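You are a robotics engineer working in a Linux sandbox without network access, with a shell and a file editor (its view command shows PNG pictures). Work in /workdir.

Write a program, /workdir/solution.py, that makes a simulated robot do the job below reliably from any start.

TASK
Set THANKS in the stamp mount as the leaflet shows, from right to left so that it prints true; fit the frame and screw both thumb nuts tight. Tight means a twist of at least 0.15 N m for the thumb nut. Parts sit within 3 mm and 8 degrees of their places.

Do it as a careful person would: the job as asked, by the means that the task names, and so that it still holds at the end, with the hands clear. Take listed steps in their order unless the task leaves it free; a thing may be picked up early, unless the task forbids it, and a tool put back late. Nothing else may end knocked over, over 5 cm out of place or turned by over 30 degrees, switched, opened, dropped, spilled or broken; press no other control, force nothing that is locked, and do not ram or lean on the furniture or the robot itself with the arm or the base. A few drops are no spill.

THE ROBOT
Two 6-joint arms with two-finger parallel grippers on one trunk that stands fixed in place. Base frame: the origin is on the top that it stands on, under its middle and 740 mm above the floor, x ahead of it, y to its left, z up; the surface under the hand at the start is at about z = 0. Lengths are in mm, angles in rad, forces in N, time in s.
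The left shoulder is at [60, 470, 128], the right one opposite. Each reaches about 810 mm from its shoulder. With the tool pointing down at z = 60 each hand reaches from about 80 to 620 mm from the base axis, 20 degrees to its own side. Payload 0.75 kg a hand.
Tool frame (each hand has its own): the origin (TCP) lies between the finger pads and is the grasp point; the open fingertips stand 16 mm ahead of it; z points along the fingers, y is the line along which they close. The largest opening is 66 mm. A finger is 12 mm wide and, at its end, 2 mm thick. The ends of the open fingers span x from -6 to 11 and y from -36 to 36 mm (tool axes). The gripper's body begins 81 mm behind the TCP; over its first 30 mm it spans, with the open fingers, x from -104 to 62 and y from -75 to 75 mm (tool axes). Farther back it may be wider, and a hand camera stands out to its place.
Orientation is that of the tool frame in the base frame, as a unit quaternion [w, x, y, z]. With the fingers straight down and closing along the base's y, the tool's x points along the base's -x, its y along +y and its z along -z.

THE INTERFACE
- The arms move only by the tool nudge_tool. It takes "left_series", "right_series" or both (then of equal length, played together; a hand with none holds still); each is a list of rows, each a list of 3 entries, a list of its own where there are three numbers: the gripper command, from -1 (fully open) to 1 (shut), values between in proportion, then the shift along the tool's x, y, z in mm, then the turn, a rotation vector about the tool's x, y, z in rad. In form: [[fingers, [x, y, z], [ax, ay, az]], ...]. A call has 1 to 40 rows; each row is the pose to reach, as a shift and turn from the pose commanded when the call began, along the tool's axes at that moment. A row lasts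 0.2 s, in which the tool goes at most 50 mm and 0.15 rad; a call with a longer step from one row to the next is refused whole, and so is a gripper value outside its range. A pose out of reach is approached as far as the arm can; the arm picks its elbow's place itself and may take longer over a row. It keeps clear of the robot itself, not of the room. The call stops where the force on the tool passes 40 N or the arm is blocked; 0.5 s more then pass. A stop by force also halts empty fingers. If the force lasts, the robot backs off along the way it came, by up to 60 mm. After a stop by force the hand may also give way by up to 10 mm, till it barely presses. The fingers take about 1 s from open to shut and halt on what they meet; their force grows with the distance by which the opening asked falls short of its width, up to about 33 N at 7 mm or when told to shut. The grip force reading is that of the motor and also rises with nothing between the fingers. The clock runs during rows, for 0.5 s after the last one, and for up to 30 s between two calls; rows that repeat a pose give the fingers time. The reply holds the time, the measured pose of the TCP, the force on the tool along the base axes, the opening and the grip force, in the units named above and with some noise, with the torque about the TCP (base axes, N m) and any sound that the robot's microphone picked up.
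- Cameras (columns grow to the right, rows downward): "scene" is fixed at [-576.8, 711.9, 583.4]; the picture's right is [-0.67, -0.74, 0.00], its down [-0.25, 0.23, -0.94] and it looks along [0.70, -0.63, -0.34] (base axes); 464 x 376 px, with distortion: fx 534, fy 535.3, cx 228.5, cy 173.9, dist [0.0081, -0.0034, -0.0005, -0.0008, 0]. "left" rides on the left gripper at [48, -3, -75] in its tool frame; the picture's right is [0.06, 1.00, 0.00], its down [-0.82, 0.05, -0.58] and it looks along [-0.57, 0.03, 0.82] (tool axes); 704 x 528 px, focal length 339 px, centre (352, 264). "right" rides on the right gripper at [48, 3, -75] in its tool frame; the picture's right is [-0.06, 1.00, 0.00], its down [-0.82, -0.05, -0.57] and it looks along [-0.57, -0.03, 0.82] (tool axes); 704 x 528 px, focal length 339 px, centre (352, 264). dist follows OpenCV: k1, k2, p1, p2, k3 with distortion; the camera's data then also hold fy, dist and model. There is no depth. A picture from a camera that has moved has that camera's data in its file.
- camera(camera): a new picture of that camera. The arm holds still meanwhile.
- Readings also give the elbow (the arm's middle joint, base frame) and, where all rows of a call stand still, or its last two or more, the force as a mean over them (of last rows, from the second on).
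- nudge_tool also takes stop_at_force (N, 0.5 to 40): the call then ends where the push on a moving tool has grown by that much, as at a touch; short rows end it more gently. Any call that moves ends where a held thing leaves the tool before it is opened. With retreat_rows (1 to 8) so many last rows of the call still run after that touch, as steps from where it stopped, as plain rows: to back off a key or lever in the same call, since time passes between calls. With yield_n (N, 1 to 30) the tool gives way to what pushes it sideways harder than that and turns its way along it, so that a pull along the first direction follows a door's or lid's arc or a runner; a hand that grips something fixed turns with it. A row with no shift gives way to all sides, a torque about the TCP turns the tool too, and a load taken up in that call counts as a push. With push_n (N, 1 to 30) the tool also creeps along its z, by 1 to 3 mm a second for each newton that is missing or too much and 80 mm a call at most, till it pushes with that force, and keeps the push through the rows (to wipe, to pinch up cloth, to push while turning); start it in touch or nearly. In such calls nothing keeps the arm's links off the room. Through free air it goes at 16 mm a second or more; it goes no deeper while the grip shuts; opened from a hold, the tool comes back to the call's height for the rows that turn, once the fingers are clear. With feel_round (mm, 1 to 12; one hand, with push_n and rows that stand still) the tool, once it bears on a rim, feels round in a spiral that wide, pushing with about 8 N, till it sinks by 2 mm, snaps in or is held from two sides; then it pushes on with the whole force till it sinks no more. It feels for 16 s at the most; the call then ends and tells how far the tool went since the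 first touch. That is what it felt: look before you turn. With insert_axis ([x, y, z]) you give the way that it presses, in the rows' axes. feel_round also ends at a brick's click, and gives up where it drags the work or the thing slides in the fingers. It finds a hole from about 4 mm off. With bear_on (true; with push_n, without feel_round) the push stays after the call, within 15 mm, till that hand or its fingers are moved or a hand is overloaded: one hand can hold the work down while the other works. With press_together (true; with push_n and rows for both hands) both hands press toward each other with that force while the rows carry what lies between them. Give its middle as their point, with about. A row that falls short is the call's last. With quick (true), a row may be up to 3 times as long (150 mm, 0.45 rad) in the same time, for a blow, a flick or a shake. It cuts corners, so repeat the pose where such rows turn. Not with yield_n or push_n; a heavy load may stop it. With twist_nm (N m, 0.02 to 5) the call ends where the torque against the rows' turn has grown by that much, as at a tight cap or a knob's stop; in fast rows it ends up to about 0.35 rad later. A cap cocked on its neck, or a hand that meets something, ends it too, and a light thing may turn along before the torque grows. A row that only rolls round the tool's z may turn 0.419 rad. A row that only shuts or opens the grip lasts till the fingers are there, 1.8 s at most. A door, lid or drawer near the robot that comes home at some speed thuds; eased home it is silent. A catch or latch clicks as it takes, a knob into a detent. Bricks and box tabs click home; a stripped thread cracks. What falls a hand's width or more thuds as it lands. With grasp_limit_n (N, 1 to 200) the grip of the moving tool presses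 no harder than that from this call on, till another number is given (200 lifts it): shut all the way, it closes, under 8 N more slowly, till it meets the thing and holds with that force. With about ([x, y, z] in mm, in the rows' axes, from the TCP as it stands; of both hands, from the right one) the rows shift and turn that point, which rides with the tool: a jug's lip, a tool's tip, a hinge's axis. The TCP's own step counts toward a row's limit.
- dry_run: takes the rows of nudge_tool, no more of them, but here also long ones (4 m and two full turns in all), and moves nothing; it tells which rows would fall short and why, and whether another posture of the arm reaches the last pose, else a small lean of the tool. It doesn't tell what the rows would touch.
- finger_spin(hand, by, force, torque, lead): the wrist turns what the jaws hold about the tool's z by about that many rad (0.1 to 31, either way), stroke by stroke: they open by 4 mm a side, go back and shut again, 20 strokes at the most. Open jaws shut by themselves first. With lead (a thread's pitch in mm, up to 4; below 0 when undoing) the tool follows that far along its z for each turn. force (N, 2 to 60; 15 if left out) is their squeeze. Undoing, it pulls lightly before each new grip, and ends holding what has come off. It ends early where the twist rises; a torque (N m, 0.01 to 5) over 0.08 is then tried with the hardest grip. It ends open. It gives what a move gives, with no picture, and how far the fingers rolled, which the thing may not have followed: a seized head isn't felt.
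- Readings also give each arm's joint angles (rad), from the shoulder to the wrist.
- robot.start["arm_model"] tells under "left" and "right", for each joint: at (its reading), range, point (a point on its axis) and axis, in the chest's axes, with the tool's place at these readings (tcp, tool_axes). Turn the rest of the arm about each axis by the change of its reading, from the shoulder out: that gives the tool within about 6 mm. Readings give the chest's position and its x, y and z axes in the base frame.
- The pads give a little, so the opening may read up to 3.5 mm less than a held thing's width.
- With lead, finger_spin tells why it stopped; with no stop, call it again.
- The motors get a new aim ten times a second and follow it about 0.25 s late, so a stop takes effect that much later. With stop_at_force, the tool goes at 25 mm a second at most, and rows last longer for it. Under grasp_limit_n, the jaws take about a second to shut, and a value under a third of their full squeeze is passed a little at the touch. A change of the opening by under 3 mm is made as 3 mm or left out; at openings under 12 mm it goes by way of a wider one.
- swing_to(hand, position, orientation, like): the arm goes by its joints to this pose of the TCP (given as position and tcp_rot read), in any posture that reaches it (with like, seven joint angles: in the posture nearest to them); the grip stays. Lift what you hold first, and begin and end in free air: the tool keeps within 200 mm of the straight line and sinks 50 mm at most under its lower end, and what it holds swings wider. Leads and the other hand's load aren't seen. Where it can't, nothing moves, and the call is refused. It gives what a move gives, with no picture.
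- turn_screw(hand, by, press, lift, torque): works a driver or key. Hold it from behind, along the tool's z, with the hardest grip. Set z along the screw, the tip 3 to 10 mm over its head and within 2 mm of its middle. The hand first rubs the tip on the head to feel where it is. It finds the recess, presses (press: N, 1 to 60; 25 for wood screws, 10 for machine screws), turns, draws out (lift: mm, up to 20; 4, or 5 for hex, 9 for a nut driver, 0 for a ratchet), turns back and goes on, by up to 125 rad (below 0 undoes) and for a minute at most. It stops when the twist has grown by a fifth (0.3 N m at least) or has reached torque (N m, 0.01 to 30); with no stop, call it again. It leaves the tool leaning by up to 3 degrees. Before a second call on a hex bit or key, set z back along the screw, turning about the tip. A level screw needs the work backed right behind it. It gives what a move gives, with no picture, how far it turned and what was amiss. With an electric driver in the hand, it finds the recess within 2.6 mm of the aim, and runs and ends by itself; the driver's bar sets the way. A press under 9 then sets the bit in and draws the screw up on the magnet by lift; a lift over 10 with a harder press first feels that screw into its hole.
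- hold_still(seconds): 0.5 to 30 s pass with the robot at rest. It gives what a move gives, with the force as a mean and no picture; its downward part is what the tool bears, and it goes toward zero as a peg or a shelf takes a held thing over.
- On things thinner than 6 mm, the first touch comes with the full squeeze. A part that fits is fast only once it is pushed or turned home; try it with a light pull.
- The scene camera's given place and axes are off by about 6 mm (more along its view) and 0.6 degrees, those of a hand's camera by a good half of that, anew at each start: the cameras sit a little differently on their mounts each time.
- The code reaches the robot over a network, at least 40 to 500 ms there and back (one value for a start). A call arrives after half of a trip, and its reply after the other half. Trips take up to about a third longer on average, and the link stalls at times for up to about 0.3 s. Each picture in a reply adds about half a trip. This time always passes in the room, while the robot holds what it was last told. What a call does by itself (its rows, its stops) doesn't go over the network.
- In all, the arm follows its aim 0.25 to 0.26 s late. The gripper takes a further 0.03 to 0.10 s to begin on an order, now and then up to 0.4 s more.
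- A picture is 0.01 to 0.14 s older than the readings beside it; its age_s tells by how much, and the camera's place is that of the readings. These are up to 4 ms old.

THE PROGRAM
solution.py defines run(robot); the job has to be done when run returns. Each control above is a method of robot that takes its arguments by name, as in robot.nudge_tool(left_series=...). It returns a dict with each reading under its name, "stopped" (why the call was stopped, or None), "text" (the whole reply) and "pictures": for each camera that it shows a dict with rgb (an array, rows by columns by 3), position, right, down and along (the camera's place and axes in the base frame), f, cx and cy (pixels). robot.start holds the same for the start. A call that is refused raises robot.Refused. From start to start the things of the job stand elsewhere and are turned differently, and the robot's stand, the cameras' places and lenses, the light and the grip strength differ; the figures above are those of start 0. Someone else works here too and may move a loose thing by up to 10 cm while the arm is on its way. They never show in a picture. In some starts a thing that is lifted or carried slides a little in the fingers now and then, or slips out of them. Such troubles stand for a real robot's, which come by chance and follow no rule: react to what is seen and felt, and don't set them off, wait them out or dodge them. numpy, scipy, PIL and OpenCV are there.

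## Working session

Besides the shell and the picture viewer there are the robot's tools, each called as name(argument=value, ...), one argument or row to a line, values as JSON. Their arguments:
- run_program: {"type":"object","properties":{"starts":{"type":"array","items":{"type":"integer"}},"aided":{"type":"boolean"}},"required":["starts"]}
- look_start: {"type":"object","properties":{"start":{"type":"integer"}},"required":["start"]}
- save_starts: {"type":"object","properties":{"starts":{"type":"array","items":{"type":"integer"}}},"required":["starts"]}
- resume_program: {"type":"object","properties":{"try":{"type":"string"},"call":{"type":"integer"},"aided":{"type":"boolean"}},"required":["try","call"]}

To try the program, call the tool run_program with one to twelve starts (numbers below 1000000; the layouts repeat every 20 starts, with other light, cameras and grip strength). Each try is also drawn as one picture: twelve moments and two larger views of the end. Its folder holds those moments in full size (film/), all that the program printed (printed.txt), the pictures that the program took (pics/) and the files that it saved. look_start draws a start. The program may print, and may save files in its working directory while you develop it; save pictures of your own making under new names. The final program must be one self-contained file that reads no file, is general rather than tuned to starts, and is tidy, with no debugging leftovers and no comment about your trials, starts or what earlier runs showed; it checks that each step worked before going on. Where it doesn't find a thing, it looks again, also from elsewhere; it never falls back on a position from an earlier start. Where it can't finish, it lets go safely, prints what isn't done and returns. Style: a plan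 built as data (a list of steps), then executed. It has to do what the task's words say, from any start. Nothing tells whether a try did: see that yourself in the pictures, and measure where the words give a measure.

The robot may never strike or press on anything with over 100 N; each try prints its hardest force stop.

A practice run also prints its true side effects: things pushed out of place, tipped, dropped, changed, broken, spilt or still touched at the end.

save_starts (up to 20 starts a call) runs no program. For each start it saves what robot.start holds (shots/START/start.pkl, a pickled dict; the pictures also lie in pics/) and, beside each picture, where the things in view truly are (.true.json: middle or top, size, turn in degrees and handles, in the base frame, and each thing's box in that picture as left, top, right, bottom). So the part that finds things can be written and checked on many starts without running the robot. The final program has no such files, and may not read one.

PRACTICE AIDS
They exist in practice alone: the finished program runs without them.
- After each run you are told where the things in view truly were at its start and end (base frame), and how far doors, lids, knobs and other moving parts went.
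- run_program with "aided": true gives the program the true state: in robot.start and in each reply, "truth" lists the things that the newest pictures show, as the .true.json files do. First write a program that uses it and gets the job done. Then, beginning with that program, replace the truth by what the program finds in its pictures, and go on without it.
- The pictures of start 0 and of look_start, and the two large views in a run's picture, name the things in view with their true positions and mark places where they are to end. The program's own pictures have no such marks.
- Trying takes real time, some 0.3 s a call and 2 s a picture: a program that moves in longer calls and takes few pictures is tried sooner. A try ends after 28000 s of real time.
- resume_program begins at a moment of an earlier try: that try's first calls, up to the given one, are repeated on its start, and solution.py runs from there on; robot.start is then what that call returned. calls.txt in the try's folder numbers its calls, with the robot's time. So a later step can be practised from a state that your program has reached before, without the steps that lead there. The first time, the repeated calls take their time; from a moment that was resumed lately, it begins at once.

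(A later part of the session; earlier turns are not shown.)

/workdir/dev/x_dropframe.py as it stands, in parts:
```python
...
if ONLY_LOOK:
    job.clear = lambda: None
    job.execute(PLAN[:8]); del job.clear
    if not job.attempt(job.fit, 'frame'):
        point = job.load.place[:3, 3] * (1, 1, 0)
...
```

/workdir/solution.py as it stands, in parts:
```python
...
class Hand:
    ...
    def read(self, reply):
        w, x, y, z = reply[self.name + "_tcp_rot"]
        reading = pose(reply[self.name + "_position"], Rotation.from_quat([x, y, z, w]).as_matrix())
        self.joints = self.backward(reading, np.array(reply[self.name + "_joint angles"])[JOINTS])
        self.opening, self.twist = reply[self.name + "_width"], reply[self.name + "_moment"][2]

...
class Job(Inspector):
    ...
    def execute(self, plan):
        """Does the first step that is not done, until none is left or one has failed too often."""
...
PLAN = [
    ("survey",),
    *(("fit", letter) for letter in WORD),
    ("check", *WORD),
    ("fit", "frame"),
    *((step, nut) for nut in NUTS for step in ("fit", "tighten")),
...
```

```bash
cd /workdir && cat src/j_fit.py src/z_run.py; cat dev/build.py dev/trace.py dev/lib.py
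```

```text
# ---------------------------------------------------------------- seeing how the parts sit

# For each kind of part: where it is sought round its seat, how freely it is then fitted, and how far off it may sit.
IN_MOUNT = dict.fromkeys(LETTERS, (grid(around(1, 1), np.arange(-3, 7, 0.75), (0, 4, 8), [0], [0], [0]),
                                   (1, 1.5, 0.6, 0.01, 0.01, 0.03), (2, 3.0, 1.5, 0.05, 0.05, 0.07)))
IN_MOUNT["frame"] = (grid([0], [0], np.arange(0, 20, 1.5), around(0.12, 0.015), [0], [0]),
                     (1, 1, 1.5, 0.02, 0.005, 0.01), (2, 2.5, 1.5, 0.015, 0.05, 0.05))
IN_MOUNT["nut"] = (grid([0], [0], np.arange(0, 8, 0.5), [0], [0], [0]),
                   (0.4, 0.4, 1.5, 0.003, 0.003, 0.001), (2, 2, 2.2, 0.05, 0.05, np.pi))


class Inspector(Carrier):
    def see_mount(self, view, without=None):
        """The place of the mount's body, which has some play in its plate, as this picture shows it."""
        guess = self.places["mount"]
        offsets = grid(around(4, 0.8), around(4, 0.8), around(1.5, 1.5), [0], [0], [0])
        fit = view.search(self.stamp("mount", without), guess, offsets, 1.5, (2, 2, 1.5, 0.0005, 0.0005, 0.01))
        offsets = grid(around(3, 0.5), around(1, 0.5), [0], [0], [0], around(0.02, 0.005))
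        fit = view.search(self.stamp("body", without), fit.place, offsets, 1.0, (1, 1, 0.7, 0.003, 0.003, 0.015))
        note('mount', dd(difference(guess, fit.place)), fit.hits, fit.share)  #dev
        if not fit.sound(0.45, 25):
            raise Trouble("the mount does not show where it was")
        return fit.place

    def home(self, name):
        """The seat nearest to where the fitted part lies."""
        return min(self.seats(name), key=lambda seat: norm((seat - self.fitted[name])[:2] * (9, 9, 9, 1)))

    def is_home(self, name):
        home, place = self.home(name), self.fitted[name]
        return (abs(np.r_[(place - home)[:3, 3], turn_between(home, place)]) < IN_MOUNT[kind_of(name)][2]).all()

    def see_fitted(self, hand, doubtful=None):
        """Looks into the mount and notes how the parts lie. Gives its place, and the parts seen at their seats."""
        view, seated = hand.look(), set()
        if doubtful:
            view.covers = [(FITTED_SHAPES[kind_of(doubtful)], self.places["mount"] @ self.fitted[doubtful])]
        mount = self.see_mount(view, doubtful)
        for name in self.fitted:
            guess, (offsets, slack, _) = mount @ self.home(name), IN_MOUNT[kind_of(name)]
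            if name == "frame" or apart(view.camera, guess) < 0.85 * (view.camera[2, 3] - guess[2, 3]):
                view.covers = [(self.stamp("mount", without=name), mount)]
                shape = FITTED_SHAPES[kind_of(name)]
                fit = view.refine(shape, guess, slack, (3, 2, 2), mount[:3, :3])
                if not fit.sound(0.85, 28):
                    fit = view.search(shape, guess, offsets, 1.0, slack, mount[:3, :3])
                if fit.sound(0.4 if name in NUTS else 0.7, 28):
                    self.fitted[name] = inverse(mount) @ fit.place
                    self.places[name] = self.places["mount"] @ self.fitted[name]
                    seated |= {name} if self.is_home(name) else set()
                if fit.hits: note('   fitted', name, inverse(mount) @ fit.place, fit.hits, fit.share, name in seated, truth(name))  #dev
        return mount, seated

    def look_along(self, y):
        """Brings a hand over that point of the mount's axis, with its camera looking toward the middle."""
        goal = self.places["mount"] @ pointing_down((0, y, CLEAR_HEIGHT + 5), -np.sign(y) * np.pi / 2)
        for hand in sorted(self.hands, key=lambda hand: norm(goal[:3, 3] - hand.pivots[0])):
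            if hand.reaches(goal):
                self.travel(hand, goal, opening=WIDEST)
                return hand
        raise Trouble("no hand reaches the mount")

    def check(self, *names):
        """Makes sure that the parts sit at their seats; one that doesn't is to be done again, if it lies open."""
        doubts = set(names)
        ends = [1.35 * self.fitted[name][1, 3] for name in names if name in NUTS]
        for y in (*ends, *((45, -45, 10, -10) if doubts - set(NUTS) else np.multiply(ends, 0.8))):
            doubts -= self.see_fitted(self.look_along(y))[1]
            if not doubts:
                return
        for name in doubts:
            if name in NUTS:
                self.done.discard(("tighten", name))
            elif not set(self.fitted) & (set(NUTS) if name == "frame" else {"frame"}):
                if self.is_home(name):
                    self.lose(name, self.places[name])
                self.take_back(name)
        raise Trouble(f"not seen at its seat: {', '.join(sorted(doubts))}")

    def take_back(self, name):
        del self.fitted[name]
        self.done.discard(("fit", name))


# ---------------------------------------------------------------- fitting the parts

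# Where a part is aimed on its first and later tries to go in, in mm from its seat.
AIMS = [(0, 0), (0, 0), (0, 0.8), (0, -0.8), (0.8, 0), (-0.8, 0), (0, 0), (0, 1.6), (0, -1.6), (0, 0)]
# Twists as the wrist reads them, which is with about 0.05 N m of its own friction.
FIRM_TWIST, LEAST_TWIST, IDLE_TWIST = 0.3, 0.23, 0.15
STROKE = 2.6
NUT_GRIP = grips(4.5, 26, [0], 0)[0]
TRIES = 5


class Job(Inspector):
    def fit(self, name):
        self.look_for(name)
        place = inverse(self.places["mount"]) @ self.places[name]
        if name in NUTS and tilt_of(place) < 1 and min(apart(place, seat) for seat in self.seats(name)) < 5:
            self.fitted.setdefault(name, place)
        if name in self.fitted:
            return None if name in NUTS else self.check(name)
        load = self.take(name)
        for _ in range(3):
            if load.seat is None:
                self.put_down(load)
                load = self.take(name)
        if load.seat is None:
            raise Trouble(f"no hand can bring {name} to its seat")
        return {"frame": self.set_frame, "nut": self.set_nut}.get(kind_of(name), self.set_block)(load)

    def hover(self, load, aim):
        """Brings the thing to aim, in the mount's axes, and sees both anew. Gives the mount's place."""
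        self.travel(load.hand, self.places["mount"] @ aim @ load.grasp)
        load.move(self.places["mount"] @ aim, speed=90)
        return self.see_mount(self.inspect_load(load))

    def peck(self, load, mount, goal, clear, step):
        """Lowers the thing to goal from that far above it; where it catches, lifts it and aims anew."""
        lead = np.zeros(3)
        for aim in (moved(goal, (x, y, 0)) for x, y in AIMS):
            load.move(moved(mount @ raised(aim, clear), lead), speed=40)
            mount = self.see_mount(self.inspect_load(load))
            if self.lower(load, moved(mount @ aim, lead), step) < 2.2:
                return mount
            lead[:2] = np.clip(lead[:2] + 0.6 * (mount @ aim - load.place)[:2, 3], -4, 4)
        raise Trouble(f"{load.name} does not go in")

    def leave(self, load):
        self.fitted[load.name] = load.seat
        self.places[load.name] = self.places["mount"] @ load.seat
        self.let_go(load)
        if load.name not in self.see_fitted(load.hand, load.name)[1]:
            self.check(load.name)

    def set_block(self, load):
        """Sets the block in where there is room, and slides it to the right against the one before."""
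        def aside(y, z):
            return moved(load.seat, (0, y, z))

        index, rim = WORD.index(load.name), MOUNT_TOP - RECESS_FLOOR
        before, after = WORD[index - 1:index], WORD[index + 1:index + 2]
        short = max(0, (self.fitted[before] - self.home(before))[1, 3]) if before in self.fitted else 0
        room = 0.5 if after in self.fitted else 3.5 + short
        mount = self.hover(load, aside(room, 38))
        load.move(mount @ aside(room, 31), mount @ aside(room, rim + 8), speed=50)
        if not after:
            room = 0.5
            load.move(mount @ aside(-short, rim + 5), speed=20)
        mount = self.peck(load, mount, aside(room, 2.5), rim + 1, 3.2)
        for lead in (2.5, 4.5, 6.5):
            load.move(mount @ aside(-lead, 1.5), speed=20, pressing=True)
            note('slid', dd(difference(mount @ load.seat, load.place)), force(load.hand), truth(load.name))  #dev
            if (inverse(mount) @ load.place - load.seat)[1, 3] < 0.5:
                break
        load.move(mount @ aside(-lead, -1.2), speed=20, pressing=True)
        self.leave(load)

    def set_frame(self, load):
        """Threads the frame onto the studs as far as the fingertips under it allow, and lets it slide home."""
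        mount = self.hover(load, raised(load.seat, 34))
        height = max(0, MOUNT_TOP + 1.5 - carry(load.seat @ load.grasp, FINGERTIP)[2])
        self.peck(load, mount, raised(load.seat, height), 23 - height, 2.6)
        note('frame let go', dd(difference(mount @ load.seat, load.place)), truth('frame'))  #dev
        self.leave(load)

    def set_nut(self, load):
        """Puts the nut onto its stud, sees that it has not just tipped in the fingers, and gives it a first turn."""
        start = raised(load.seat, STUD_TOP - NUT_SEAT - 5)
        mount = self.peck(load, self.hover(load, raised(start, 31)), start, 10, 2.6)
        view, slack = load.hand.look(), (3, 1.5, 2, 0.01, 0.15, 0.002)
        fit = view.refine(SHAPES["nut"], load.place, slack, (8, 5, 3, 2, 2), view.tool[:3, :3])
        note('on stud', inverse(mount) @ fit.place, fit.hits, fit.share, truth(load.name))  #dev
        if not fit.sound(0.5) or (inverse(mount) @ fit.place)[2, 3] > STUD_TOP - 1.5:
            raise Trouble(f"{load.name} is not seen down on its stud")
        self.fitted[load.name], self.places[load.name], self.load = start, self.places["mount"] @ start, None
        self.stroke(load.name, load.hand)

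    def grip_nut(self, name, hand, mount):
        """Comes down on the nut on its stud with the wrist turned back, and shuts the fingers."""
        yaw = yaw_of(hand.tool @ inverse(NUT_GRIP.grasp)) + hand.wound + STROKE
        self.fitted[name] = at_height(self.fitted[name], max(self.fitted[name][2, 3], NUT_SEAT))
        goal = upright(carry(mount, self.fitted[name][:3, 3]), yaw) @ NUT_GRIP.grasp
        hand.rise(goal[2, 3] + 16, speed=80)
        hand.move(raised(goal, 16), opening=NUT_GRIP.opening)
        error = hand.settle(goal, (2.2, 2.5, 2.0), speed=40)
        note('grip', dd(error), truth(name), truth('mount'))  #dev
        if (abs(error[:3]) > 3.5).any():
            raise Trouble(f"the fingers do not get round {name}")
        hand.set_jaws(0)
        if not holds(hand, NUT_GRIP):
            if hand.opening < 15:
                self.take_back(name)
                self.lose(name, self.places[name])
            raise Trouble(f"the grasp on {name} missed")

    def stroke(self, name, hand, gently=False):
        """Turns the gripped nut as far as the wrist goes, or till it is firm, and lets go. Gives the highest twist."""
        start, readings, twists = hand.wound, [0.0], [0.0]
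        hand.relax(press=4)
        free = not gently and hand.roll(STROKE - start, twist_nm=0.1)
        self.fitted[name] = raised(self.fitted[name], (start - hand.wound) / (2 * np.pi))
        note('stroke', hand.wound - start, hand.tool, hand.opening, force(hand), self.fitted[name][2, 3], truth(name), truth('mount'))  #dev
        while not free and len(twists) < 17 and hand.wound < 2.98 and max(twists) < min(FIRM_TWIST, twists[-1] + 0.1):
            hand.roll(0.035)
            readings.append(hand.twist)
            twists.append(np.mean(readings[-2:]))
            note('tighten', hand.twist, hand.opening, truth(name), truth('mount'))  #dev
        hand.set_jaws(NUT_GRIP.opening + 3)
        return max(twists)

    def tighten(self, name):
        """Turns the nut down till two grips running find it firm, and sees that it bears on the frame."""
        hand = self.look_along(self.fitted[name][1, 3])
        mount, _ = self.see_fitted(hand, name)
        twists = [0.0, 0.0]
        while min(twists[-2:]) < LEAST_TWIST and len(twists) < 18:
            self.grip_nut(name, hand, mount)
            twists.append(self.stroke(name, hand, gently=twists[-1] >= LEAST_TWIST))
        self.check(name)
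        if max(twists) < IDLE_TWIST:
            self.places[name] = self.places["mount"] @ pose(self.home(name)[:3, 3] + NUT_HEIGHT * UP, DOWN)
            self.take_back(name)
            raise Trouble(f"{name} turns freely at its seat, and is to be turned over")
        if min(twists[-2:]) < LEAST_TWIST:
            raise Trouble(f"{name} does not come tight")
        print(f"The {name} is tight: the wrist read {twists[-2]:.2f} and {twists[-1]:.2f} N m.")

    def recover(self):
        """Empties the hands after a trouble: puts down what is still held, or notes where it fell."""
        load = self.load
        if load and holds(load.hand, load.grip):
            return self.put_down(load)
        self.load = None
        if load and load.seat is not None and apart(load.place, self.places["mount"] @ load.seat) < 8:
            self.fitted[load.name] = load.seat
            self.places[load.name] = self.places["mount"] @ load.seat
        elif load:
            self.lose(load.name, load.place)
        for hand in self.hands:
            if hand.grip > 0.9:
                hand.set_jaws(min(hand.opening + 12, WIDEST))
            hand.rise(CLEAR_HEIGHT, speed=80)
        return None

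    @staticmethod
    def attempt(action, *arguments):
        """Tells whether the action went through, and says why if it did not."""
        try:
            action(*arguments)
        except Exception as trouble:
            print(f"{' '.join([action.__name__, *arguments])}: {trouble}")
            note('TROUBLE', action.__name__, *arguments, trouble if isinstance(trouble, (Trouble, action.__self__.robot.Refused)) else _tb.format_exc())  #dev
            return False
        return True

    def clear(self):
        """Lowers whatever is still held till it bears on something, lets go, and takes the hands away."""
        if load := self.load:
            with suppress(Trouble):
                self.lower(load, at_height(load.place, 0), 3.2)
            self.let_go(load)
        for hand in self.hands:
            self.park(hand)

    def execute(self, plan):
        """Does the first step that is not done, until none is left or one has failed too often."""
        failures = Counter()
        while (step := next((step for step in plan if step not in self.done), None)) and failures[step] < TRIES:
            checkpoint(self, step)  #dev
            if self.attempt(getattr(self, step[0]), *step[1:]):
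                self.done.add(step)
            else:
                failures[step] += 1
                if not any(self.attempt(self.recover) for _ in range(3)):
                    break
        checkpoint(self, ('end',))  #dev
        self.attempt(self.clear)
        left = [" ".join(step) for step in plan if step not in self.done]
        print(f"Not done: {'; '.join(left)}." if left else f"{WORD} is set, the frame is on and both nuts are tight.")


PLAN = [
    ("survey",),
    *(("fit", letter) for letter in WORD),
    ("check", *WORD),
    ("fit", "frame"),
    *((step, nut) for nut in NUTS for step in ("fit", "tighten")),
    ("check", *WORD, "frame", *NUTS),
]


def run(robot):
    Job(robot).execute(PLAN)
"""build.py [--final] [--last N] [--resume RUN STEP] [--extra file]"""
import glob,argparse,pickle,base64,zlib,re
a=argparse.ArgumentParser(); a.add_argument('--final',action='store_true'); a.add_argument('--last',type=int); a.add_argument('--resume',nargs=2); a.add_argument('--extra'); a.add_argument('-o',default='/workdir/solution.py'); a=a.parse_args()
s=''.join(open(f).read() for f in sorted(glob.glob('/workdir/src/[a-z]_*.py')))
if a.final:
    s=''.join(l for l in s.splitlines(True) if not l.rstrip().endswith('#dev'))
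else:
    st,first,call='',0,0
    if a.resume:
        n,_,st=a.resume[0].partition('/'); d=glob.glob(f'/workdir/runs/{int(n):03d}_start{st or chr(42)}')[0]; first=int(a.resume[1]); call,blob=pickle.load(open(d+'/log.pkl','rb'))[1][first]
        st=base64.b64encode(zlib.compress(blob)).decode(); print('resume',d.split('/')[-1],'call',call)
    s+=open('/workdir/dev/trace.py').read()+f'\nSTATE,FIRST,LAST,CALL0={st!r},{first},{a.last},{call}\nEXTRA={(open(a.extra).read() if a.extra else "")!r}\n'
open(a.o,'w').write(s); compile(s,'s','exec'); print(len(s.splitlines()),'lines')


# ---- dev only
import pickle as _pickle, base64 as _b64, time as _time, zlib as _zlib, traceback as _tb
np.set_printoptions(precision=2, suppress=True, linewidth=200)
class Trace:
    def __init__(s, robot):
        s.r, s.log, s.start, s.Refused = robot, [], robot.start, robot.Refused
        s.truth, s.pics, s.states, s.t = robot.start.get('truth'), 0, {}, 0
        s.log.append(('start', {}, s.slim(robot.start)))
    def slim(s, rep):
        return {**rep, 'pictures': {k: {a: b for a, b in v.items() if a != 'rgb'} for k, v in rep.get('pictures', {}).items()}}
    def __getattr__(s, m):
        def call(**kw):
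            rep = getattr(s.r, m)(**kw); s.log.append((m, kw, s.slim(rep)))
            s.truth = rep.get('truth') or s.truth; s.t = rep.get('time_s', s.t); s.pics += m == 'camera'
            if m != 'camera': s.last = rep
            if rep['stopped'] or 'short by' in rep['text'] or m == 'finger_spin' or 'sound' in rep['text']:
                note('REPLY', m, rep['stopped'], [l for l in rep['text'].split('\n') if not l.startswith(('left_', 'right_', 'chest', 'time_s', 'left joints', 'right joints'))])
            return rep
        return call
TRACE = None
def note(*a):
    f = lambda x: f'{x:.2f}' if isinstance(x, (float, np.floating)) else (show(x) if isinstance(x, np.ndarray) and x.shape == (4, 4) else str(x))
    if not TRACE: return print(*map(f, a))
    print(f'[{len(TRACE.log) - 1 + CALL0} p{TRACE.pics} {TRACE.t:.0f}s]', *map(f, a), file=open('notes.txt', 'a'))
def show(p):
    return f'<{p[0,3]:.1f} {p[1,3]:.1f} {p[2,3]:.1f} y{np.degrees(yaw_of(p if p[2,2] > 0 else p @ pose(axes=DOWN))):.1f} t{np.degrees(p[0,2]):.1f},{np.degrees(p[1,2]):.1f}>'
def dd(d): return '(' + ' '.join(f'{x:.1f}' for x in d[:3]) + ' | ' + ' '.join(f'{x:.1f}' for x in np.degrees(d[3:])) + ')'
def truth(name):
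    key = {'frame': 'metal frame', 'mount': 'stamp mount'}.get(name, 'thumb nut' if 'nut' in name else f'letter {name.lower()} block')
    return ['{:.0f},{:.0f},{:.0f}/{:.0f}/{:.0f}'.format(*t['centre'], t['yaw'], t['tilt']) for t in (TRACE and TRACE.truth) or [] if t['name'] == key]
def force(hand): return TRACE.last[hand.name + '_ft_force'], TRACE.last[hand.name + '_moment']
def dump_state(job):
    d = lambda o, skip: {k: v for k, v in vars(o).items() if k not in skip}
    return _pickle.dumps((d(job, ('hands', 'robot', 'load')), [d(h, ('robot',)) for h in job.hands]))
def load_state(blob, robot):
    j, hs = _pickle.loads(blob); job = Job.__new__(Job); vars(job).update(j); job.robot = robot; job.hands = []; job.load = None; job.done = j.get('done', set()); job.traces = j.get('traces', {})
    for h in hs:
        o = Hand.__new__(Hand); vars(o).update(h); o.robot = robot; job.hands.append(o)
    if isinstance(job.fitted, list): job.fitted = {n: job.seats(n)[0] for n in job.fitted}
    return job
def checkpoint(job, k):
    if TRACE:
        n = max(TRACE.states, default=FIRST - 1) + 1
        TRACE.states[n] = (len(TRACE.log) - 1 + CALL0, dump_state(job)); note('==== STEP', n, *k)
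def run(robot):
    global TRACE
    TRACE = Trace(robot); t0 = _time.process_time()
    try:
        job = load_state(_zlib.decompress(_b64.b64decode(STATE)), TRACE) if STATE else Job(TRACE)
        if EXTRA: exec(EXTRA, {**globals(), 'job': job})
        else: job.execute(PLAN[:LAST])
    except Exception:
        note(_tb.format_exc()); print(_tb.format_exc()[-200:])
    finally:
        note('END cpu', _time.process_time() - t0)
        _pickle.dump((TRACE.log, TRACE.states), open('log.pkl', 'wb'))
import glob
for _f in sorted(glob.glob('/workdir/src/[a-z]_*.py'))+['/workdir/dev/trace.py']: exec(compile(open(_f).read(),_f,'exec'))
import pickle,json
from PIL import Image
CALL0=0
class FakeRobot:
    Refused=RuntimeError
    def __init__(s,start): s.start=start
def rundir(n):
    n,_,st=str(n).partition('/'); return glob.glob(f'/workdir/runs/{int(n):03d}_start{st or chr(42)}')[0]
class Replay:
    """returns the logged replies of a run in order (optionally from a checkpoint)"""
    Refused=RuntimeError
    def __init__(s,n,step=None):
        s.d=rundir(n); s.log,s.states=pickle.load(open(s.d+'/log.pkl','rb')); s.k=0
        fs=[f for f in sorted(glob.glob(s.d+'/pics/*.png')) if not f.split('/')[-1].startswith('000')]
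        cams=[i for i,l in enumerate(s.log) if l[0]=='camera']; s.files=dict(zip(cams,fs[len(fs)-len(cams):])); s.cams=cams
        s.start=s.log[0][2]; s.call0=min([c for c,_ in s.states.values()] or [0])
        if step is not None: s.k=s.states[step][0]-s.call0
    def reply(s,k):
        m,kw,rep=s.log[k]
        if m=='camera': rep={**rep,'pictures':{c:{**p,'rgb':np.array(Image.open(s.files[k]).convert('RGB'))} for c,p in rep['pictures'].items()}}
        return rep
    def __getattr__(s,m):
        def call(**kw):
            s.k+=1
            assert s.log[s.k][0]==m,(s.k,m,s.log[s.k][0])
            return s.reply(s.k)
        return call
    def job(s,step=None): return load_state(s.states[max(s.states) if step is None else step][1],s)
    def view(s,job,p):
        """p-th picture (from 1)"""
        k=s.cams[p-1]; name=s.log[k][1]['camera']; h=[h for h in job.hands if h.name==name][0]
        h.read([l[2] for l in s.log[:k] if name+'_position' in l[2]][-1]); s.k=k-1; return h.look()
def draw(view,items,scale=2,crop=None,gamma=0.8):
    im=(255*np.clip(view.image[...,::-1]/255,0,1)**gamma).astype(np.uint8); im=cv2.resize(im,None,fx=scale,fy=scale,interpolation=cv2.INTER_CUBIC)
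    for k,(shape,place) in enumerate(items):
        for p in view.outline(shape,place)[1]: cv2.circle(im,tuple(np.clip(((p+.5)*scale-.5)*16,-1e6,1e6).astype(int)),12,[(0,255,0),(255,255,0),(255,0,255),(0,255,255)][k%4],-1,cv2.LINE_AA,4)
    return im if crop is None else im[crop[1]*scale:crop[3]*scale,crop[0]*scale:crop[2]*scale]
```

```bash
cd /workdir && cat src/d_hand.py src/f_calibrate.py
```

```text
# ---------------------------------------------------------------- the hands

JOINTS = [0, 1, 3, 4, 5, 6]
WIDEST = 66.0
FINGERTIP = np.array([3.4, 0, 16])
ROW_TIME = 0.2
# The elbow's reading at the longest reach that is used, and the corners of the fingers' rail in the tool's axes.
STRAIGHTEST = 0.52
RAIL = grid((-30, 30), (-75, 0, 75), [-95])
# How far a joint's command has to lead it, for the arm's weight and for friction: a fixed part, and a part that grows
# with each mm that the elbow stands out from the shoulder.
SAG = np.array([[0, -13.5, -5.2, 0, -1.3, 0], [0, -0.059, 0, 0, 0, 0]]) / 1000
FRICTION = np.array([[3, 13.3, 7.8, 3, 3.9, 4], [0, 0.031, 0, 0, 0, 0]]) / 1000


class Hand:
    """One arm with its gripper and camera. Poses are true ones: the readings, corrected by the calibration."""

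    def __init__(self, robot, name):
        self.robot, self.name = robot, name
        start = robot.start
        model = start["arm_model"][name]
        chest = pose(start["chest position"], np.transpose(start["chest axes"]))
        self.zero, self.limits = np.array(model["at"])[JOINTS], np.array(model["range"])[JOINTS]
        self.pivots = carry(chest, model["point"])[JOINTS]
        self.axes = unit(np.array(model["axis"])[JOINTS] @ chest[:3, :3].T)
        self.rest = chest @ pose(model["tcp"], Rotation.from_matrix(np.transpose(model["tool_axes"])).as_matrix())
        self.wrist = carry(inverse(self.rest), self.pivots[4]) * UP
        self.span = norm(carry(self.forward(np.array([0, 0, STRAIGHTEST, 0, 0, 0])), self.wrist) - self.pivots[1])
        self.offsets = np.zeros(6)
        self.read(start)
        self.aim = self.command_for(self.joints, 0)
        self.given_eye = inverse(self.forward(self.joints)) @ self.camera_pose(start["pictures"][name])
        self.eye, self.white = self.given_eye, np.ones(3, np.float32)
        self.grip, self.aim_known, self.last_goal = -1.0, False, None

    @staticmethod
    def camera_pose(picture):
        axes = np.transpose([picture["right"], picture["down"], picture["along"]])
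        return pose(picture["position"], Rotation.from_matrix(axes).as_matrix())

    def read(self, reply):
        w, x, y, z = reply[self.name + "_tcp_rot"]
        reading = pose(reply[self.name + "_position"], Rotation.from_quat([x, y, z, w]).as_matrix())
        self.joints = self.backward(reading, np.array(reply[self.name + "_joint angles"])[JOINTS])
        self.opening, self.twist = reply[self.name + "_width"], reply[self.name + "_moment"][2]

    def chain(self, joints):
        """The tool's pose, and each joint's axis and a point on it."""
        place, axes, pivots = np.eye(4), [], []
        for axis, pivot, angle in zip(self.axes, self.pivots, joints - self.zero):
            axes.append(place[:3, :3] @ axis)
            pivots.append(carry(place, pivot))
            turn = spin(axis * angle)
            place = place @ pose(pivot - turn @ pivot, turn)
        return place @ self.rest, np.array(axes), np.array(pivots)

    def forward(self, joints):
        return self.chain(joints)[0]

    def backward(self, goal, joints):
        joints = joints.copy()
        for _ in range(40):
            place, axes, pivots = self.chain(joints)
            jacobian = np.vstack([np.cross(axes, place[:3, 3] - pivots).T, axes.T * 200])
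            error = np.r_[goal[:3, 3] - place[:3, 3], turn_between(place, goal) * 200]
            if norm(error) < 0.005:
                break
            step = np.linalg.solve(jacobian.T @ jacobian + 4 * np.eye(6), jacobian.T @ error)
            joints += step / max(1, abs(step).max() / 0.4)
        return joints

    def true_pose(self, joints):
        return self.forward(joints + self.offsets)

    @property
    def tool(self):
        return self.true_pose(self.joints)

    @property
    def wound(self):
        """How far the wrist is turned from its middle, clockwise as seen from behind the tool."""
        return self.joints[5] * np.sign(self.axes[5] @ self.rest[:3, 2])

    def joints_for(self, goal):
        """The readings with which the tool truly stands at goal."""
        place = self.forward(self.zero)
        seed = self.zero.copy()
        bearing = [np.arctan2(*(p[:2, 3] - self.pivots[0, :2])[::-1]) for p in (place, goal)]
        seed[0] += (bearing[1] - bearing[0]) * self.axes[0, 2]
        roll = turn_between(self.forward(seed), goal) @ self.chain(seed)[1][5]
        seed[5] += roll
        joints = self.backward(goal, seed) - self.offsets
        joints[5] = (joints[5] + np.pi) % (2 * np.pi) - np.pi
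        return joints

    def may_reach(self, goal):
        """Whether goal is neither too far from the shoulder, nor so near that the gripper would meet it."""
        nearest = norm(carry(goal, RAIL)[:, :2] - self.pivots[0, :2], axis=1).min()
        return nearest > 128 and norm(carry(goal, self.wrist) - self.pivots[1]) < self.span

    def reaches(self, goal):
        if not self.may_reach(goal):
            return False
        joints = self.joints_for(goal)
        inside = (joints > self.limits[:, 0] + 0.08).all() and (joints < self.limits[:, 1] - 0.08).all()
        return inside and norm(self.true_pose(joints) - goal) < 0.1

    def look(self):
        picture = self.robot.camera(camera=self.name)["pictures"][self.name]
        self.joints = self.backward(self.camera_pose(picture) @ inverse(self.given_eye), self.joints)
        return View(self, picture, self.joints, self.opening)

    def play(self, steps, **options):
        """Plays shifts and turns from the commanded pose in one call. Tells whether no rising twist ended it."""
        series = [[self.grip, step[:3].tolist(), step[3:].tolist()] for step in steps]
        reply = self.robot.nudge_tool(**{self.name + "_series": series}, **options)
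        self.read(reply)
        self.aim = self.aim @ pose(steps[-1][:3], spin(steps[-1][3:]))
        stop = reply["stopped"] or ("it fell short" if "short by" in reply["text"] else "")
        if stop:
            self.aim, self.aim_known = self.command_for(self.joints, 0), False
            if "torque grew" not in stop:
                raise Trouble(f"the {self.name} hand did not get through its move: {stop}")
        return not stop

    def send(self, commands):
        """Plays commanded poses, one a row, with more rows between them where a step would be too long."""
        rows, last = [], self.aim
        for command in commands:
            shift, turn = command[:3, 3] - last[:3, 3], turn_between(last, command)
            parts = int(max(norm(shift) / 47, norm(turn) / 0.142)) + 1
            rows += [moved(last, shift * k / parts, turn * k / parts) for k in range(1, parts + 1)]
            last = command
        for k in range(0, len(rows), 20):
            self.play([difference(self.aim, row) for row in rows[k:k + 20]])

    def roll(self, angle, **options):
        """Turns the tool clockwise round the line through the middle of its fingertips."""
        turns = np.linspace(0, angle, int(abs(angle) / 0.142) + 2)[1:]
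        return self.play([np.array([FINGERTIP[0] * (1 - np.cos(turn)), -FINGERTIP[0] * np.sin(turn), 0, 0, 0, turn])
                          for turn in turns], **options)

    def path(self, start, goal, speed):
        """Joint targets, one a row, that take the tool straight to goal and ease in and out."""
        begin, end = self.true_pose(start), self.joints_for(goal)
        way = goal[:3, 3] - begin[:3, 3]
        swing = abs((end - start)[5] - (end - start)[0]) + tilt_of(inverse(begin) @ goal)
        need = max(norm(way) / (speed * ROW_TIME), swing / 0.135)
        count = int(need + min(3, 1 + 2 * need))
        pace = np.minimum(np.minimum(np.arange(count) + 1, np.arange(count, 0, -1)), 3)
        for share in np.cumsum(pace) / pace.sum():
            between = start + self.offsets + share * (end - start)
            yield self.backward(pose(begin[:3, 3] + share * way, self.forward(between)[:3, :3]), between) - self.offsets

    def command_for(self, joints, senses):
        """The pose to command so that the joints come to these readings, each turning in its sense (0: at rest)."""
        place, _, pivots = self.chain(joints)
        load = np.array([1, (pivots[2] - pivots[1])[:2] @ unit((place[:3, 3] - pivots[0])[:2])])
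        return self.forward(joints + load @ SAG + senses * (load @ FRICTION))

    def move(self, *goals, speed=200.0, opening=None, pressing=False):
        """Goes through the goals, leading each joint by its friction; pressing, it goes on from its last goal."""
        if opening is not None:
            self.grip = 1 - 2 * opening / WIDEST
        target, senses = self.last_goal if pressing else (self.joints, np.zeros(6))
        farthest, commands = target, []
        for goal in goals:
            for target in self.path(target, goal, speed):
                step = target - farthest
                senses = np.where(abs(step) > 0.0012, np.sign(step), senses)
                farthest = np.where(step * senses > 0, target, farthest)
                commands.append(self.command_for(target, senses))
        self.last_goal = target, senses
        self.send(commands + commands[-1:])

    def settle(self, goal, within, **options):
        """Comes down onto goal, again if need be, till it is that near along the tool's axes. Gives the error."""
        shift = np.zeros(3)
        for attempt in range(5):
            if attempt:
                self.move(raised(moved(goal, shift), 9), **options)
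            self.move(moved(goal, shift), **options)
            deeper = 0
            while deeper < 4 and (short := self.tool[2, 3] - goal[2, 3]) > within[2]:
                deeper += min(0.7 * short, 3)
                self.move(raised(moved(goal, shift), -deeper), pressing=True, **options)
                note('  deeper', short, deeper, dd(difference(goal, self.tool)))  #dev
            error = difference(goal, self.tool)
            if (abs(error[:3]) < within).all() and norm(error[3:]) < 0.02:
                break
            note('settle off', dd(error))  #dev
            shift += np.clip(goal[:3, 3] - self.tool[:3, 3], -4, 4) / (attempt + 2)
        return error

    def swing(self, goal):
        """Goes to goal through free air, by a call that leaves no doubt about the commanded pose."""
        joints = self.joints_for(goal)
        self.aim = self.command_for(joints, 0)
        x, y, z, w = Rotation.from_matrix(self.aim[:3, :3]).as_quat().tolist()
        self.read(self.robot.swing_to(hand=self.name, position=self.aim[:3, 3].tolist(), orientation=[w, x, y, z],
                                      like=np.insert(joints, 2, 0).tolist()))
        self.aim_known = True

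    def rise(self, height, **options):
        """Goes straight up to that height, unless the tool is higher."""
        if self.tool[2, 3] < height - 5:
            self.move(raised(self.tool, height - self.tool[2, 3]), **options)
        if not self.aim_known:
            self.swing(self.tool)

    def set_jaws(self, opening):
        self.grip = 1 - 2 * opening / WIDEST
        self.play([np.zeros(6)])

    def relax(self, press=0.0):
        """Commands the pose at which the tool stands, so that it neither pushes nor creeps, or one press mm lower."""
        self.send([raised(self.command_for(self.joints, 0), -press)])


# ---------------------------------------------------------------- calibration

TABLE = np.array([[20, -520], [720, 340]])
CELL = 2.0
CELLS = np.stack(np.meshgrid(*(np.arange(*ends, CELL) for ends in TABLE.T), indexing="ij"), axis=2)
# How far the joints' readings and the camera's given place on the hand may be off.
DOUBT = np.array([0.012, 0.012, 0.012, 0.04, 0.04, 0.04, 2.5, 2.5, 3.7, 0.0045, 0.0045, 0.0045])
WIDE = (50, 50, 50, 0.3, 0.3, 0.3)


def from_above(view, z):
    """The picture laid onto a level plane over the table, and which of its cells the camera sees well."""
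    points = np.dstack([CELLS, np.full(CELLS.shape[:2], z)])
    eye = view.camera[:3, 3]
    return sample(view.image, view.project(points)), view.sees(points) & (norm(points - eye, axis=2) < 2 * eye[2])


def balance_white(hand, views):
    """Scales the camera's colours so that the table is a middling grey."""
    table = np.vstack([image[seen] for image, seen in (from_above(view, 0) for view in views)])
    gain = np.float32(120 / np.median(table, axis=0))
    hand.white = hand.white * gain
    for view in views:
        view.image *= gain


def wooden(image):
    lean, warmth = tints(image)
    return (warmth > 0.22) & (lean < 0.15)


def facing(view, place):
    """Axes whose z points from the place to the camera."""
    toward = unit(view.camera[:3, 3] - place[:3, 3])
    across = unit(np.cross(place[:3, 1], toward))
    return np.transpose([across, np.cross(toward, across), toward])


def find_mount(view):
    """Fits the mount to a patch of wood of its size, if the picture shows one."""
    image, seen = from_above(view, 12)
    wood = cv2.morphologyEx((wooden(image) & seen).astype(np.uint8), cv2.MORPH_CLOSE, np.ones((3, 3)))
    wood = cv2.morphologyEx(wood, cv2.MORPH_OPEN, cv2.getStructuringElement(cv2.MORPH_ELLIPSE, (29, 29)))
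    for outline in cv2.findContours(wood, cv2.RETR_EXTERNAL, cv2.CHAIN_APPROX_NONE)[0]:
        corners = TABLE[0] + CELL * cv2.boxPoints(cv2.minAreaRect(outline))[:, ::-1]
        short, long = sorted((corners[1] - corners[0], corners[2] - corners[1]), key=norm)
        if 65 < norm(short) < 115 and 230 < norm(long) < 320:
            guess = upright((*corners.mean(0), 0), np.arctan(-long[0] / (long[1] + 1e-9)))
            tilts = around(0.09, 0.045)
            offsets = grid(around(9, 3), around(12, 4), around(24, 12), tilts, tilts, around(0.05, 0.025))
            return view.search(SHAPES["mount"], guess, offsets, 2.5, WIDE, facing(view, guess))
    return Fit(STILL, 0, 0, None)


class Observation:
    """Where a camera saw the mount, or its own fingers, and how much each direction of that counts."""

    def __init__(self, view, fit, of_fingers):
        self.hand, self.joints, self.of_fingers = view.hand, view.joints, of_fingers
        self.seen = inverse(view.camera) @ fit.place
        spread = 4 * inverse(fit.information) + np.diag([0.4, 0.4, 0.4, 0.0025, 0.0025, 0.0025]) ** 2
        self.weights = np.linalg.cholesky(inverse(spread)).T

    def misses(self, mount):
        thing = STILL if self.of_fingers else inverse(self.hand.true_pose(self.joints)) @ mount
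        return self.weights @ difference(self.seen, inverse(self.hand.eye) @ thing)


def observe_mount(view, guess, reaches):
    fit = view.refine(SHAPES["mount"], guess, WIDE, reaches, guess[:3, :3])
    return [Observation(view, fit, False)] if fit.sound(0.6, 60) else []


def observe_fingers(view):
    """Seeks the fingers from where the camera should see them, and from places round that, till all their edges fit."""
    for shift in sorted(grid(*[(-6, 0, 6)] * 3), key=norm):
        fit = view.refine(finger_shape(view.opening), moved(view.tool, shift), (4, 4, 4, 0.01, 0.01, 0.01),
                          (30, 20, 12, 8, 5, 3, 2), view.tool[:3, :3], masked=False)
        if fit.sound(0.88, 100):
            return [Observation(view, fit, True)]
    return []


def adjust(hands, observations, mount):
    """Sets the joints' offsets and the cameras' places to agree best with the observations. Gives the mount's place."""
    def apply(x):
        for hand, part in zip(hands, x[3:].reshape(-1, 12) * DOUBT):
            hand.offsets, hand.eye = part[:6], moved(hand.given_eye, part[6:9], part[9:])
        return moved(mount, (100 * x[0], 100 * x[1], 0), (0, 0, x[2]))

    def residuals(x):
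        place = apply(x)
        return np.concatenate([observation.misses(place) for observation in observations] + [x])

    start = np.zeros(3 + 12 * len(hands))
    return apply(solve(residuals, solve(residuals, start, 2)[0], 4, 6 * len(observations), 2.5)[0])


def edges_from_above(views, z):
    """The mean of the pictures' edges, laid onto a level plane."""
    field, count = 0, 0.5
    for view in views:
        image, seen = from_above(view, z)
        field, count = field + edge_field(image, 1.0) * seen[..., None], count + seen
    return np.float32(field / count[..., None])


def best_matches(field, points, tangents, weights, yaws, bonus=0):
    """For each yaw, how well a level outline matches the field's edges at best, and where; the best first."""
    half, peaks = int(norm(points, axis=1).max() / CELL) + 1, []
    for yaw in yaws:
        turn = spin((0, 0, yaw))
        cells, (x, y, _) = (points @ turn.T / CELL + half).round().astype(int), turn @ tangents.T
        pattern = np.zeros((2 * half + 1, 2 * half + 1, 2), np.float32)
        pattern[cells[:, 0], cells[:, 1]] = np.transpose([x * x - y * y, -2 * x * y] * weights / abs(weights).sum())
        match = bonus + sum(cv2.filter2D(field[..., k], -1, pattern[..., k], borderType=cv2.BORDER_CONSTANT)
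                            for k in (0, 1))
        peaks.append((match.max(), upright((*CELLS.reshape(-1, 2)[match.argmax()], 0), yaw)))
    return sorted(peaks, key=lambda peak: -peak[0])


def find_frame(views, mount, leaflet):
    """Matches the frame's outline against all edges as seen from above, on its rest or on the table."""
    shape = SHAPES["frame"]
    on_mount = (abs((CELLS - mount[:2, 3]) @ mount[:2, :2]) < (46, 139)).all(2)
    x, y = ((CELLS - leaflet[:2, 3]) @ leaflet[:2, :2]).transpose(2, 0, 1)
    taken = on_mount | (x > 0) & (abs(y) < LEAFLET_HALF)
    offsets = grid(around(6, 1.5), around(6, 1.5), [0], [0], [0], around(0.045, 0.015))
    for height in (REST_HEIGHT, 0):
        field = edges_from_above(views, height + FRAME_THICKNESS) * ~taken[..., None]
        peaks = best_matches(field, shape.points, shape.tangents, np.ones(len(shape.points)), around(np.pi / 2, 0.035))
        for guess in (raised(place, height) for _, place in peaks[:8]):
            for view in sorted(views, key=lambda view: -view.shown_size(shape, guess))[:2]:
                fit = view.search(shape, guess, offsets, 1.5, (3, 3, 1, 0.005, 0.005, 0.05))
                if fit.sound(0.7, 120):
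                    return fit.place
    return None


def find_leaflet(views, mount):
    """The middle of the leaflet's foot, which is the nearest edge of that length behind the mount."""
    points = grid([0], around(LEAFLET_HALF + 60, CELL), [0])
    weights = np.where(abs(points[:, 1]) < LEAFLET_HALF, 1.0, -1.0)
    behind = CELLS[..., 0] - mount[0, 3]
    bonus = np.where(behind > 80, -0.004 * behind, -9)
    tangents = np.tile((0, 1, 0), (len(points), 1))
    _, guess = best_matches(edges_from_above(views, 0), points, tangents, weights, around(0.2, 0.006), bonus)[0]
    offsets = grid(around(6, 2), around(30, 2), [0], [0], [0], [0])
    fit = max((view.search(leaflet_shape(), guess, offsets, 1.5, (4, 10, 1, 0.002, 0.02, 0.01)) for view in views),
              key=lambda fit: fit.hits)
    note('leaflet', guess, fit.place, fit.hits, fit.share, [t['centre'] + [t['yaw']] for t in TRACE.truth or [] if t['name'] == 'leaflet'] if TRACE else '')  #dev
    return upright(fit.place[:3, 3], yaw_of(fit.place)) if fit.sound(0.6, 50) else guess
```

```bash
cd /workdir && python3 - <<'E'
s=open('dev/x_dropframe.py').read()
s=s.replace("    job.clear = lambda: None\n    job.execute(PLAN[:8]); del job.clear\n","    keep = Job.clear; Job.clear = lambda self: None\n    job.execute(PLAN[:8]); Job.clear = keep\n")
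open('dev/x_dropframe.py','w').write(s)
E
python3 dev/build.py --extra dev/x_dropframe.py; ls runs | tail -3; grep -l DROPPED runs/0*/notes.txt | xargs grep -h "DROPPED.*frame" | cut -c1-200
```

```text
1785 lines
032_start612
032_start614
032_start617
[280 p62 534s] DROPPED frame <242.8 -119.8 83.6 y-0.4 t-0.3,-0.4> ['242,-118,14/-90/0']
[257 p58 450s] DROPPED frame <256.6 -75.4 80.3 y34.3 t-0.1,0.4> ['240,-77,14/-81/0']
[257 p59 534s] DROPPED frame <235.8 -70.7 83.1 y-1.2 t0.5,-0.2> ['236,-69,14/-90/0']
[339 p75 710s] DROPPED frame <293.3 -104.0 80.5 y112.2 t-0.3,0.1> ['278,-104,33/-1/17']
```

run_program(
  starts=[600,601,602],
  aided=true,
)

```text
start 600: the program ran to its end; ended at 393 s after 208 calls; force stops 0; side effects: none; picture: runs/033_start600/film.png
truly, at the start (base frame, mm): letter t block middle [159.0, -1.0, 14.0], turned 92.0 degrees; letter h block middle [392.0, 15.0, 14.0], turned 175.0 degrees; letter a block middle [437.0, 14.0, 14.0], turned 64.0 degrees; letter n block middle [452.0, -166.0, 14.0], turned 43.0 degrees; letter k block middle [319.0, 167.0, 14.0], turned 24.0 degrees; letter s block middle [248.0, 73.0, 14.0], turned -71.0 degrees; metal frame middle [237.0, -70.0, 14.0], turned -90.0 degrees; thumb nut middle [433.0, -49.0, 6.0], turned 167.0 degrees; thumb nut middle [398.0, -317.0, 6.0], turned -98.0 degrees; letter o block middle [439.0, 60.0, 14.0], turned -94.0 degrees; letter u block middle [435.0, -96.0, 14.0], turned -87.0 degrees; stamp mount middle [335.0, -70.0, 20.0], turned -90.0 degrees; frame rest middle [237.0, -70.0, 6.0], turned -90.0 degrees; leaflet middle [616.0, -20.0, 133.0], turned -89.0 degrees; wooden rod middle [238.0, 436.0, 20.0], turned 90.0 degrees; rod rest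 middle [238.0, 433.0, 11.0], turned -90.0 degrees
truly, at the end (base frame, mm): letter t block middle [334.0, -119.0, 32.0], turned -90.0 degrees; letter h block middle [335.0, -100.0, 32.0], turned -90.0 degrees; letter a block middle [335.0, -81.0, 32.0], turned -90.0 degrees; letter n block middle [335.0, -63.0, 32.0], turned -90.0 degrees; letter k block middle [336.0, -44.0, 32.0], turned -90.0 degrees; letter s block middle [336.0, -24.0, 32.0], turned -91.0 degrees; metal frame middle [241.0, -68.0, 14.0], turned -82.0 degrees; thumb nut middle [433.0, -49.0, 6.0], turned 167.0 degrees; thumb nut middle [398.0, -317.0, 6.0], turned -98.0 degrees; frame rest middle [237.0, -70.0, 6.0], turned -90.0 degrees; stamp mount middle [335.0, -71.0, 20.0], turned -90.0 degrees; letter u block middle [435.0, -96.0, 14.0], turned -87.0 degrees; wooden rod middle [238.0, 436.0, 20.0], turned 90.0 degrees; letter o block middle [439.0, 60.0, 14.0], turned -94.0 degrees; rod rest middle [238.0, 433.0, 11.0], turned -90.0 degrees; leaflet middle [616.0, -20.0, 133.0], turned -89.0 degrees
THANKS is set, the frame is on and both nuts are tight.
fit frame: let go on purpose

start 601: the program ran to its end; ended at 329 s after 198 calls; force stops 0; side effects: none; picture: runs/033_start601/film.png
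truly, at the start (base frame, mm): letter t block middle [387.0, -154.0, 14.0], turned -12.0 degrees; letter h block middle [97.0, -214.0, 14.0], turned -45.0 degrees; letter a block middle [414.0, -37.0, 14.0], turned -71.0 degrees; letter n block middle [251.0, -335.0, 14.0], turned -157.0 degrees; letter k block middle [378.0, 164.0, 14.0], turned -23.0 degrees; letter s block middle [86.0, 2.0, 14.0], turned -49.0 degrees; metal frame middle [185.0, -86.0, 14.0], turned -88.0 degrees; thumb nut middle [164.0, 128.0, 6.0], turned 116.0 degrees; thumb nut middle [195.0, 67.0, 6.0], turned -17.0 degrees; letter u block middle [385.0, -96.0, 14.0], turned -87.0 degrees; stamp mount middle [285.0, -70.0, 20.0], turned -90.0 degrees; letter o block middle [389.0, 60.0, 14.0], turned -94.0 degrees; frame rest middle [185.0, -86.0, 6.0], turned -88.0 degrees; leaflet middle [573.0, -132.0, 133.0], turned -90.0 degrees; yellow ribbon spool middle [392.0, 436.0, 42.0], turned 0.0 degrees
truly, at the end (base frame, mm): letter t block middle [285.0, -119.0, 32.0], turned -90.0 degrees; letter h block middle [285.0, -100.0, 32.0], turned -90.0 degrees; letter a block middle [284.0, -82.0, 32.0], turned -90.0 degrees; letter n block middle [285.0, -63.0, 32.0], turned 90.0 degrees; letter k block middle [285.0, -44.0, 32.0], turned -91.0 degrees; letter s block middle [285.0, -24.0, 32.0], turned -91.0 degrees; metal frame middle [165.0, -102.0, 7.0], turned -56.0 degrees; thumb nut middle [164.0, 128.0, 6.0], turned 116.0 degrees; thumb nut middle [195.0, 67.0, 6.0], turned -17.0 degrees; frame rest middle [167.0, -95.0, 6.0], turned -104.0 degrees; stamp mount middle [285.0, -71.0, 20.0], turned -90.0 degrees; letter u block middle [385.0, -96.0, 14.0], turned -87.0 degrees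; letter o block middle [389.0, 60.0, 14.0], turned -94.0 degrees; leaflet middle [573.0, -132.0, 133.0], turned -90.0 degrees
THANKS is set, the frame is on and both nuts are tight.
fit frame: let go on purpose

start 602: the program ran to its end; ended at 380 s after 211 calls; force stops 0; side effects: none; picture: runs/033_start602/film.png
truly, at the start (base frame, mm): letter t block middle [405.0, 144.0, 14.0], turned 99.0 degrees; letter h block middle [502.0, -311.0, 14.0], turned 65.0 degrees; letter a block middle [164.0, 9.0, 14.0], turned 142.0 degrees; letter n block middle [368.0, -383.0, 14.0], turned -108.0 degrees; letter k block middle [392.0, 64.0, 14.0], turned 54.0 degrees; letter s block middle [397.0, 203.0, 14.0], turned 45.0 degrees; metal frame middle [241.0, -117.0, 14.0], turned -90.0 degrees; thumb nut middle [155.0, 70.0, 6.0], turned 95.0 degrees; thumb nut middle [427.0, -10.0, 6.0], turned 83.0 degrees; stamp mount middle [335.0, -70.0, 20.0], turned -90.0 degrees; frame rest middle [241.0, -117.0, 6.0], turned -90.0 degrees; letter o block middle [439.0, 60.0, 14.0], turned -94.0 degrees; letter u block middle [435.0, -96.0, 14.0], turned -87.0 degrees; leaflet middle [584.0, 17.0, 133.0], turned -91.0 degrees; wooden rod middle [238.0, 436.0, 20.0], turned 90.0 degrees; yellow ribbon spool middle [442.0, 436.0, 42.0], turned 0.0 degrees
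truly, at the end (base frame, mm): letter t block middle [335.0, -119.0, 32.0], turned -90.0 degrees; letter h block middle [336.0, -100.0, 32.0], turned -90.0 degrees; letter a block middle [335.0, -82.0, 32.0], turned -90.0 degrees; letter n block middle [335.0, -63.0, 32.0], turned 90.0 degrees; letter k block middle [336.0, -44.0, 32.0], turned -90.0 degrees; letter s block middle [336.0, -25.0, 32.0], turned -90.0 degrees; metal frame middle [291.0, -87.0, 36.0], turned 21.0 degrees; thumb nut middle [155.0, 70.0, 6.0], turned 95.0 degrees; thumb nut middle [427.0, -10.0, 6.0], turned 83.0 degrees; stamp mount middle [336.0, -71.0, 20.0], turned -90.0 degrees; frame rest middle [241.0, -117.0, 6.0], turned -90.0 degrees; letter u block middle [435.0, -96.0, 14.0], turned -87.0 degrees; letter o block middle [439.0, 60.0, 14.0], turned -94.0 degrees; wooden rod middle [238.0, 436.0, 20.0], turned 90.0 degrees; rod rest middle [238.0, 433.0, 11.0], turned -90.0 degrees; leaflet middle [584.0, 17.0, 133.0], turned -91.0 degrees
THANKS is set, the frame is on and both nuts are tight.
fit frame: let go on purpose
```

```bash
cd /workdir && for s in 600 601 602; do echo == $s; grep -A30 DROPPED runs/033_start$s/notes.txt | cut -c1-220; done; cat dev/pic.py
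```

```text
== 600
[199 p46 374s] DROPPED 4 20 frame <252.0 -71.0 80.5 y29.2 t0.4,-0.1> ['241,-68,14/-82/0']
[199 p46 374s] TROUBLE fit frame let go on purpose
[201 p46 376s] ==== STEP 9 looking
[203 p47 380s] LOOKOUT ['241,-68,14/-82/0']
[205 p48 385s] LOOKOUT ['241,-68,14/-82/0']
[208 p49 393s] LOOKOUT ['241,-68,14/-82/0']
[208 p49 393s] END cpu 64.01
== 601
[189 p42 310s] DROPPED 8 20 frame <218.8 -80.6 78.7 y60.6 t-0.2,0.3> ['165,-102,7/-56/180']
[189 p42 310s] TROUBLE fit frame let go on purpose
[191 p42 312s] ==== STEP 9 looking
[193 p43 316s] LOOKOUT ['165,-102,7/-56/180']
[195 p44 321s] LOOKOUT ['165,-102,7/-56/180']
[198 p45 329s] LOOKOUT ['165,-102,7/-56/180']
[198 p45 329s] END cpu 39.83
== 602
[202 p43 363s] DROPPED 18 20 frame <311.0 -86.6 82.5 y134.5 t0.1,0.2> ['291,-87,36/21/19']
[202 p43 363s] TROUBLE fit frame let go on purpose
[204 p43 365s] ==== STEP 9 looking
[206 p44 367s] LOOKOUT ['291,-87,36/21/19']
[208 p45 372s] LOOKOUT ['291,-87,36/21/19']
[211 p46 380s] LOOKOUT ['291,-87,36/21/19']
[211 p46 380s] END cpu 38.11
"""pic.py RUN scale x0 y0 x1 y1 p..."""
exec(open('/workdir/dev/lib.py').read())
import sys
R=Replay(sys.argv[1]); s=float(sys.argv[2]); c=list(map(int,sys.argv[3:7])); ims=[]
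for p in map(int,sys.argv[7:]):
    im=cv2.imread(R.files[R.cams[p-1]])[c[1]:c[3],c[0]:c[2]].astype(float)
    im=(255*np.clip(im/np.percentile(im,99.5),0,1)**0.8).astype(np.uint8); ims.append(cv2.resize(im,None,fx=s,fy=s,interpolation=cv2.INTER_CUBIC))
n=max(1,min(len(ims),int(1600/ims[0].shape[1])))
while len(ims)%n: ims.append(ims[0]*0)
cv2.imwrite('/tmp/v.png',np.vstack([np.hstack(ims[i:i+n]) for i in range(0,len(ims),n)]))
```

```bash
cd /workdir && python3 dev/pic.py 33/601 0.75 0 0 704 528 43 44 45 && cp /tmp/v.png /tmp/v1.png && python3 dev/pic.py 33/602 0.75 0 0 704 528 44 45 46 && python3 -c "
import cv2,numpy as np
cv2.imwrite('/tmp/v.png',np.vstack([cv2.imread('/tmp/v1.png'),cv2.imread('/tmp/v.png')]))"
```

```text
(no output)
```

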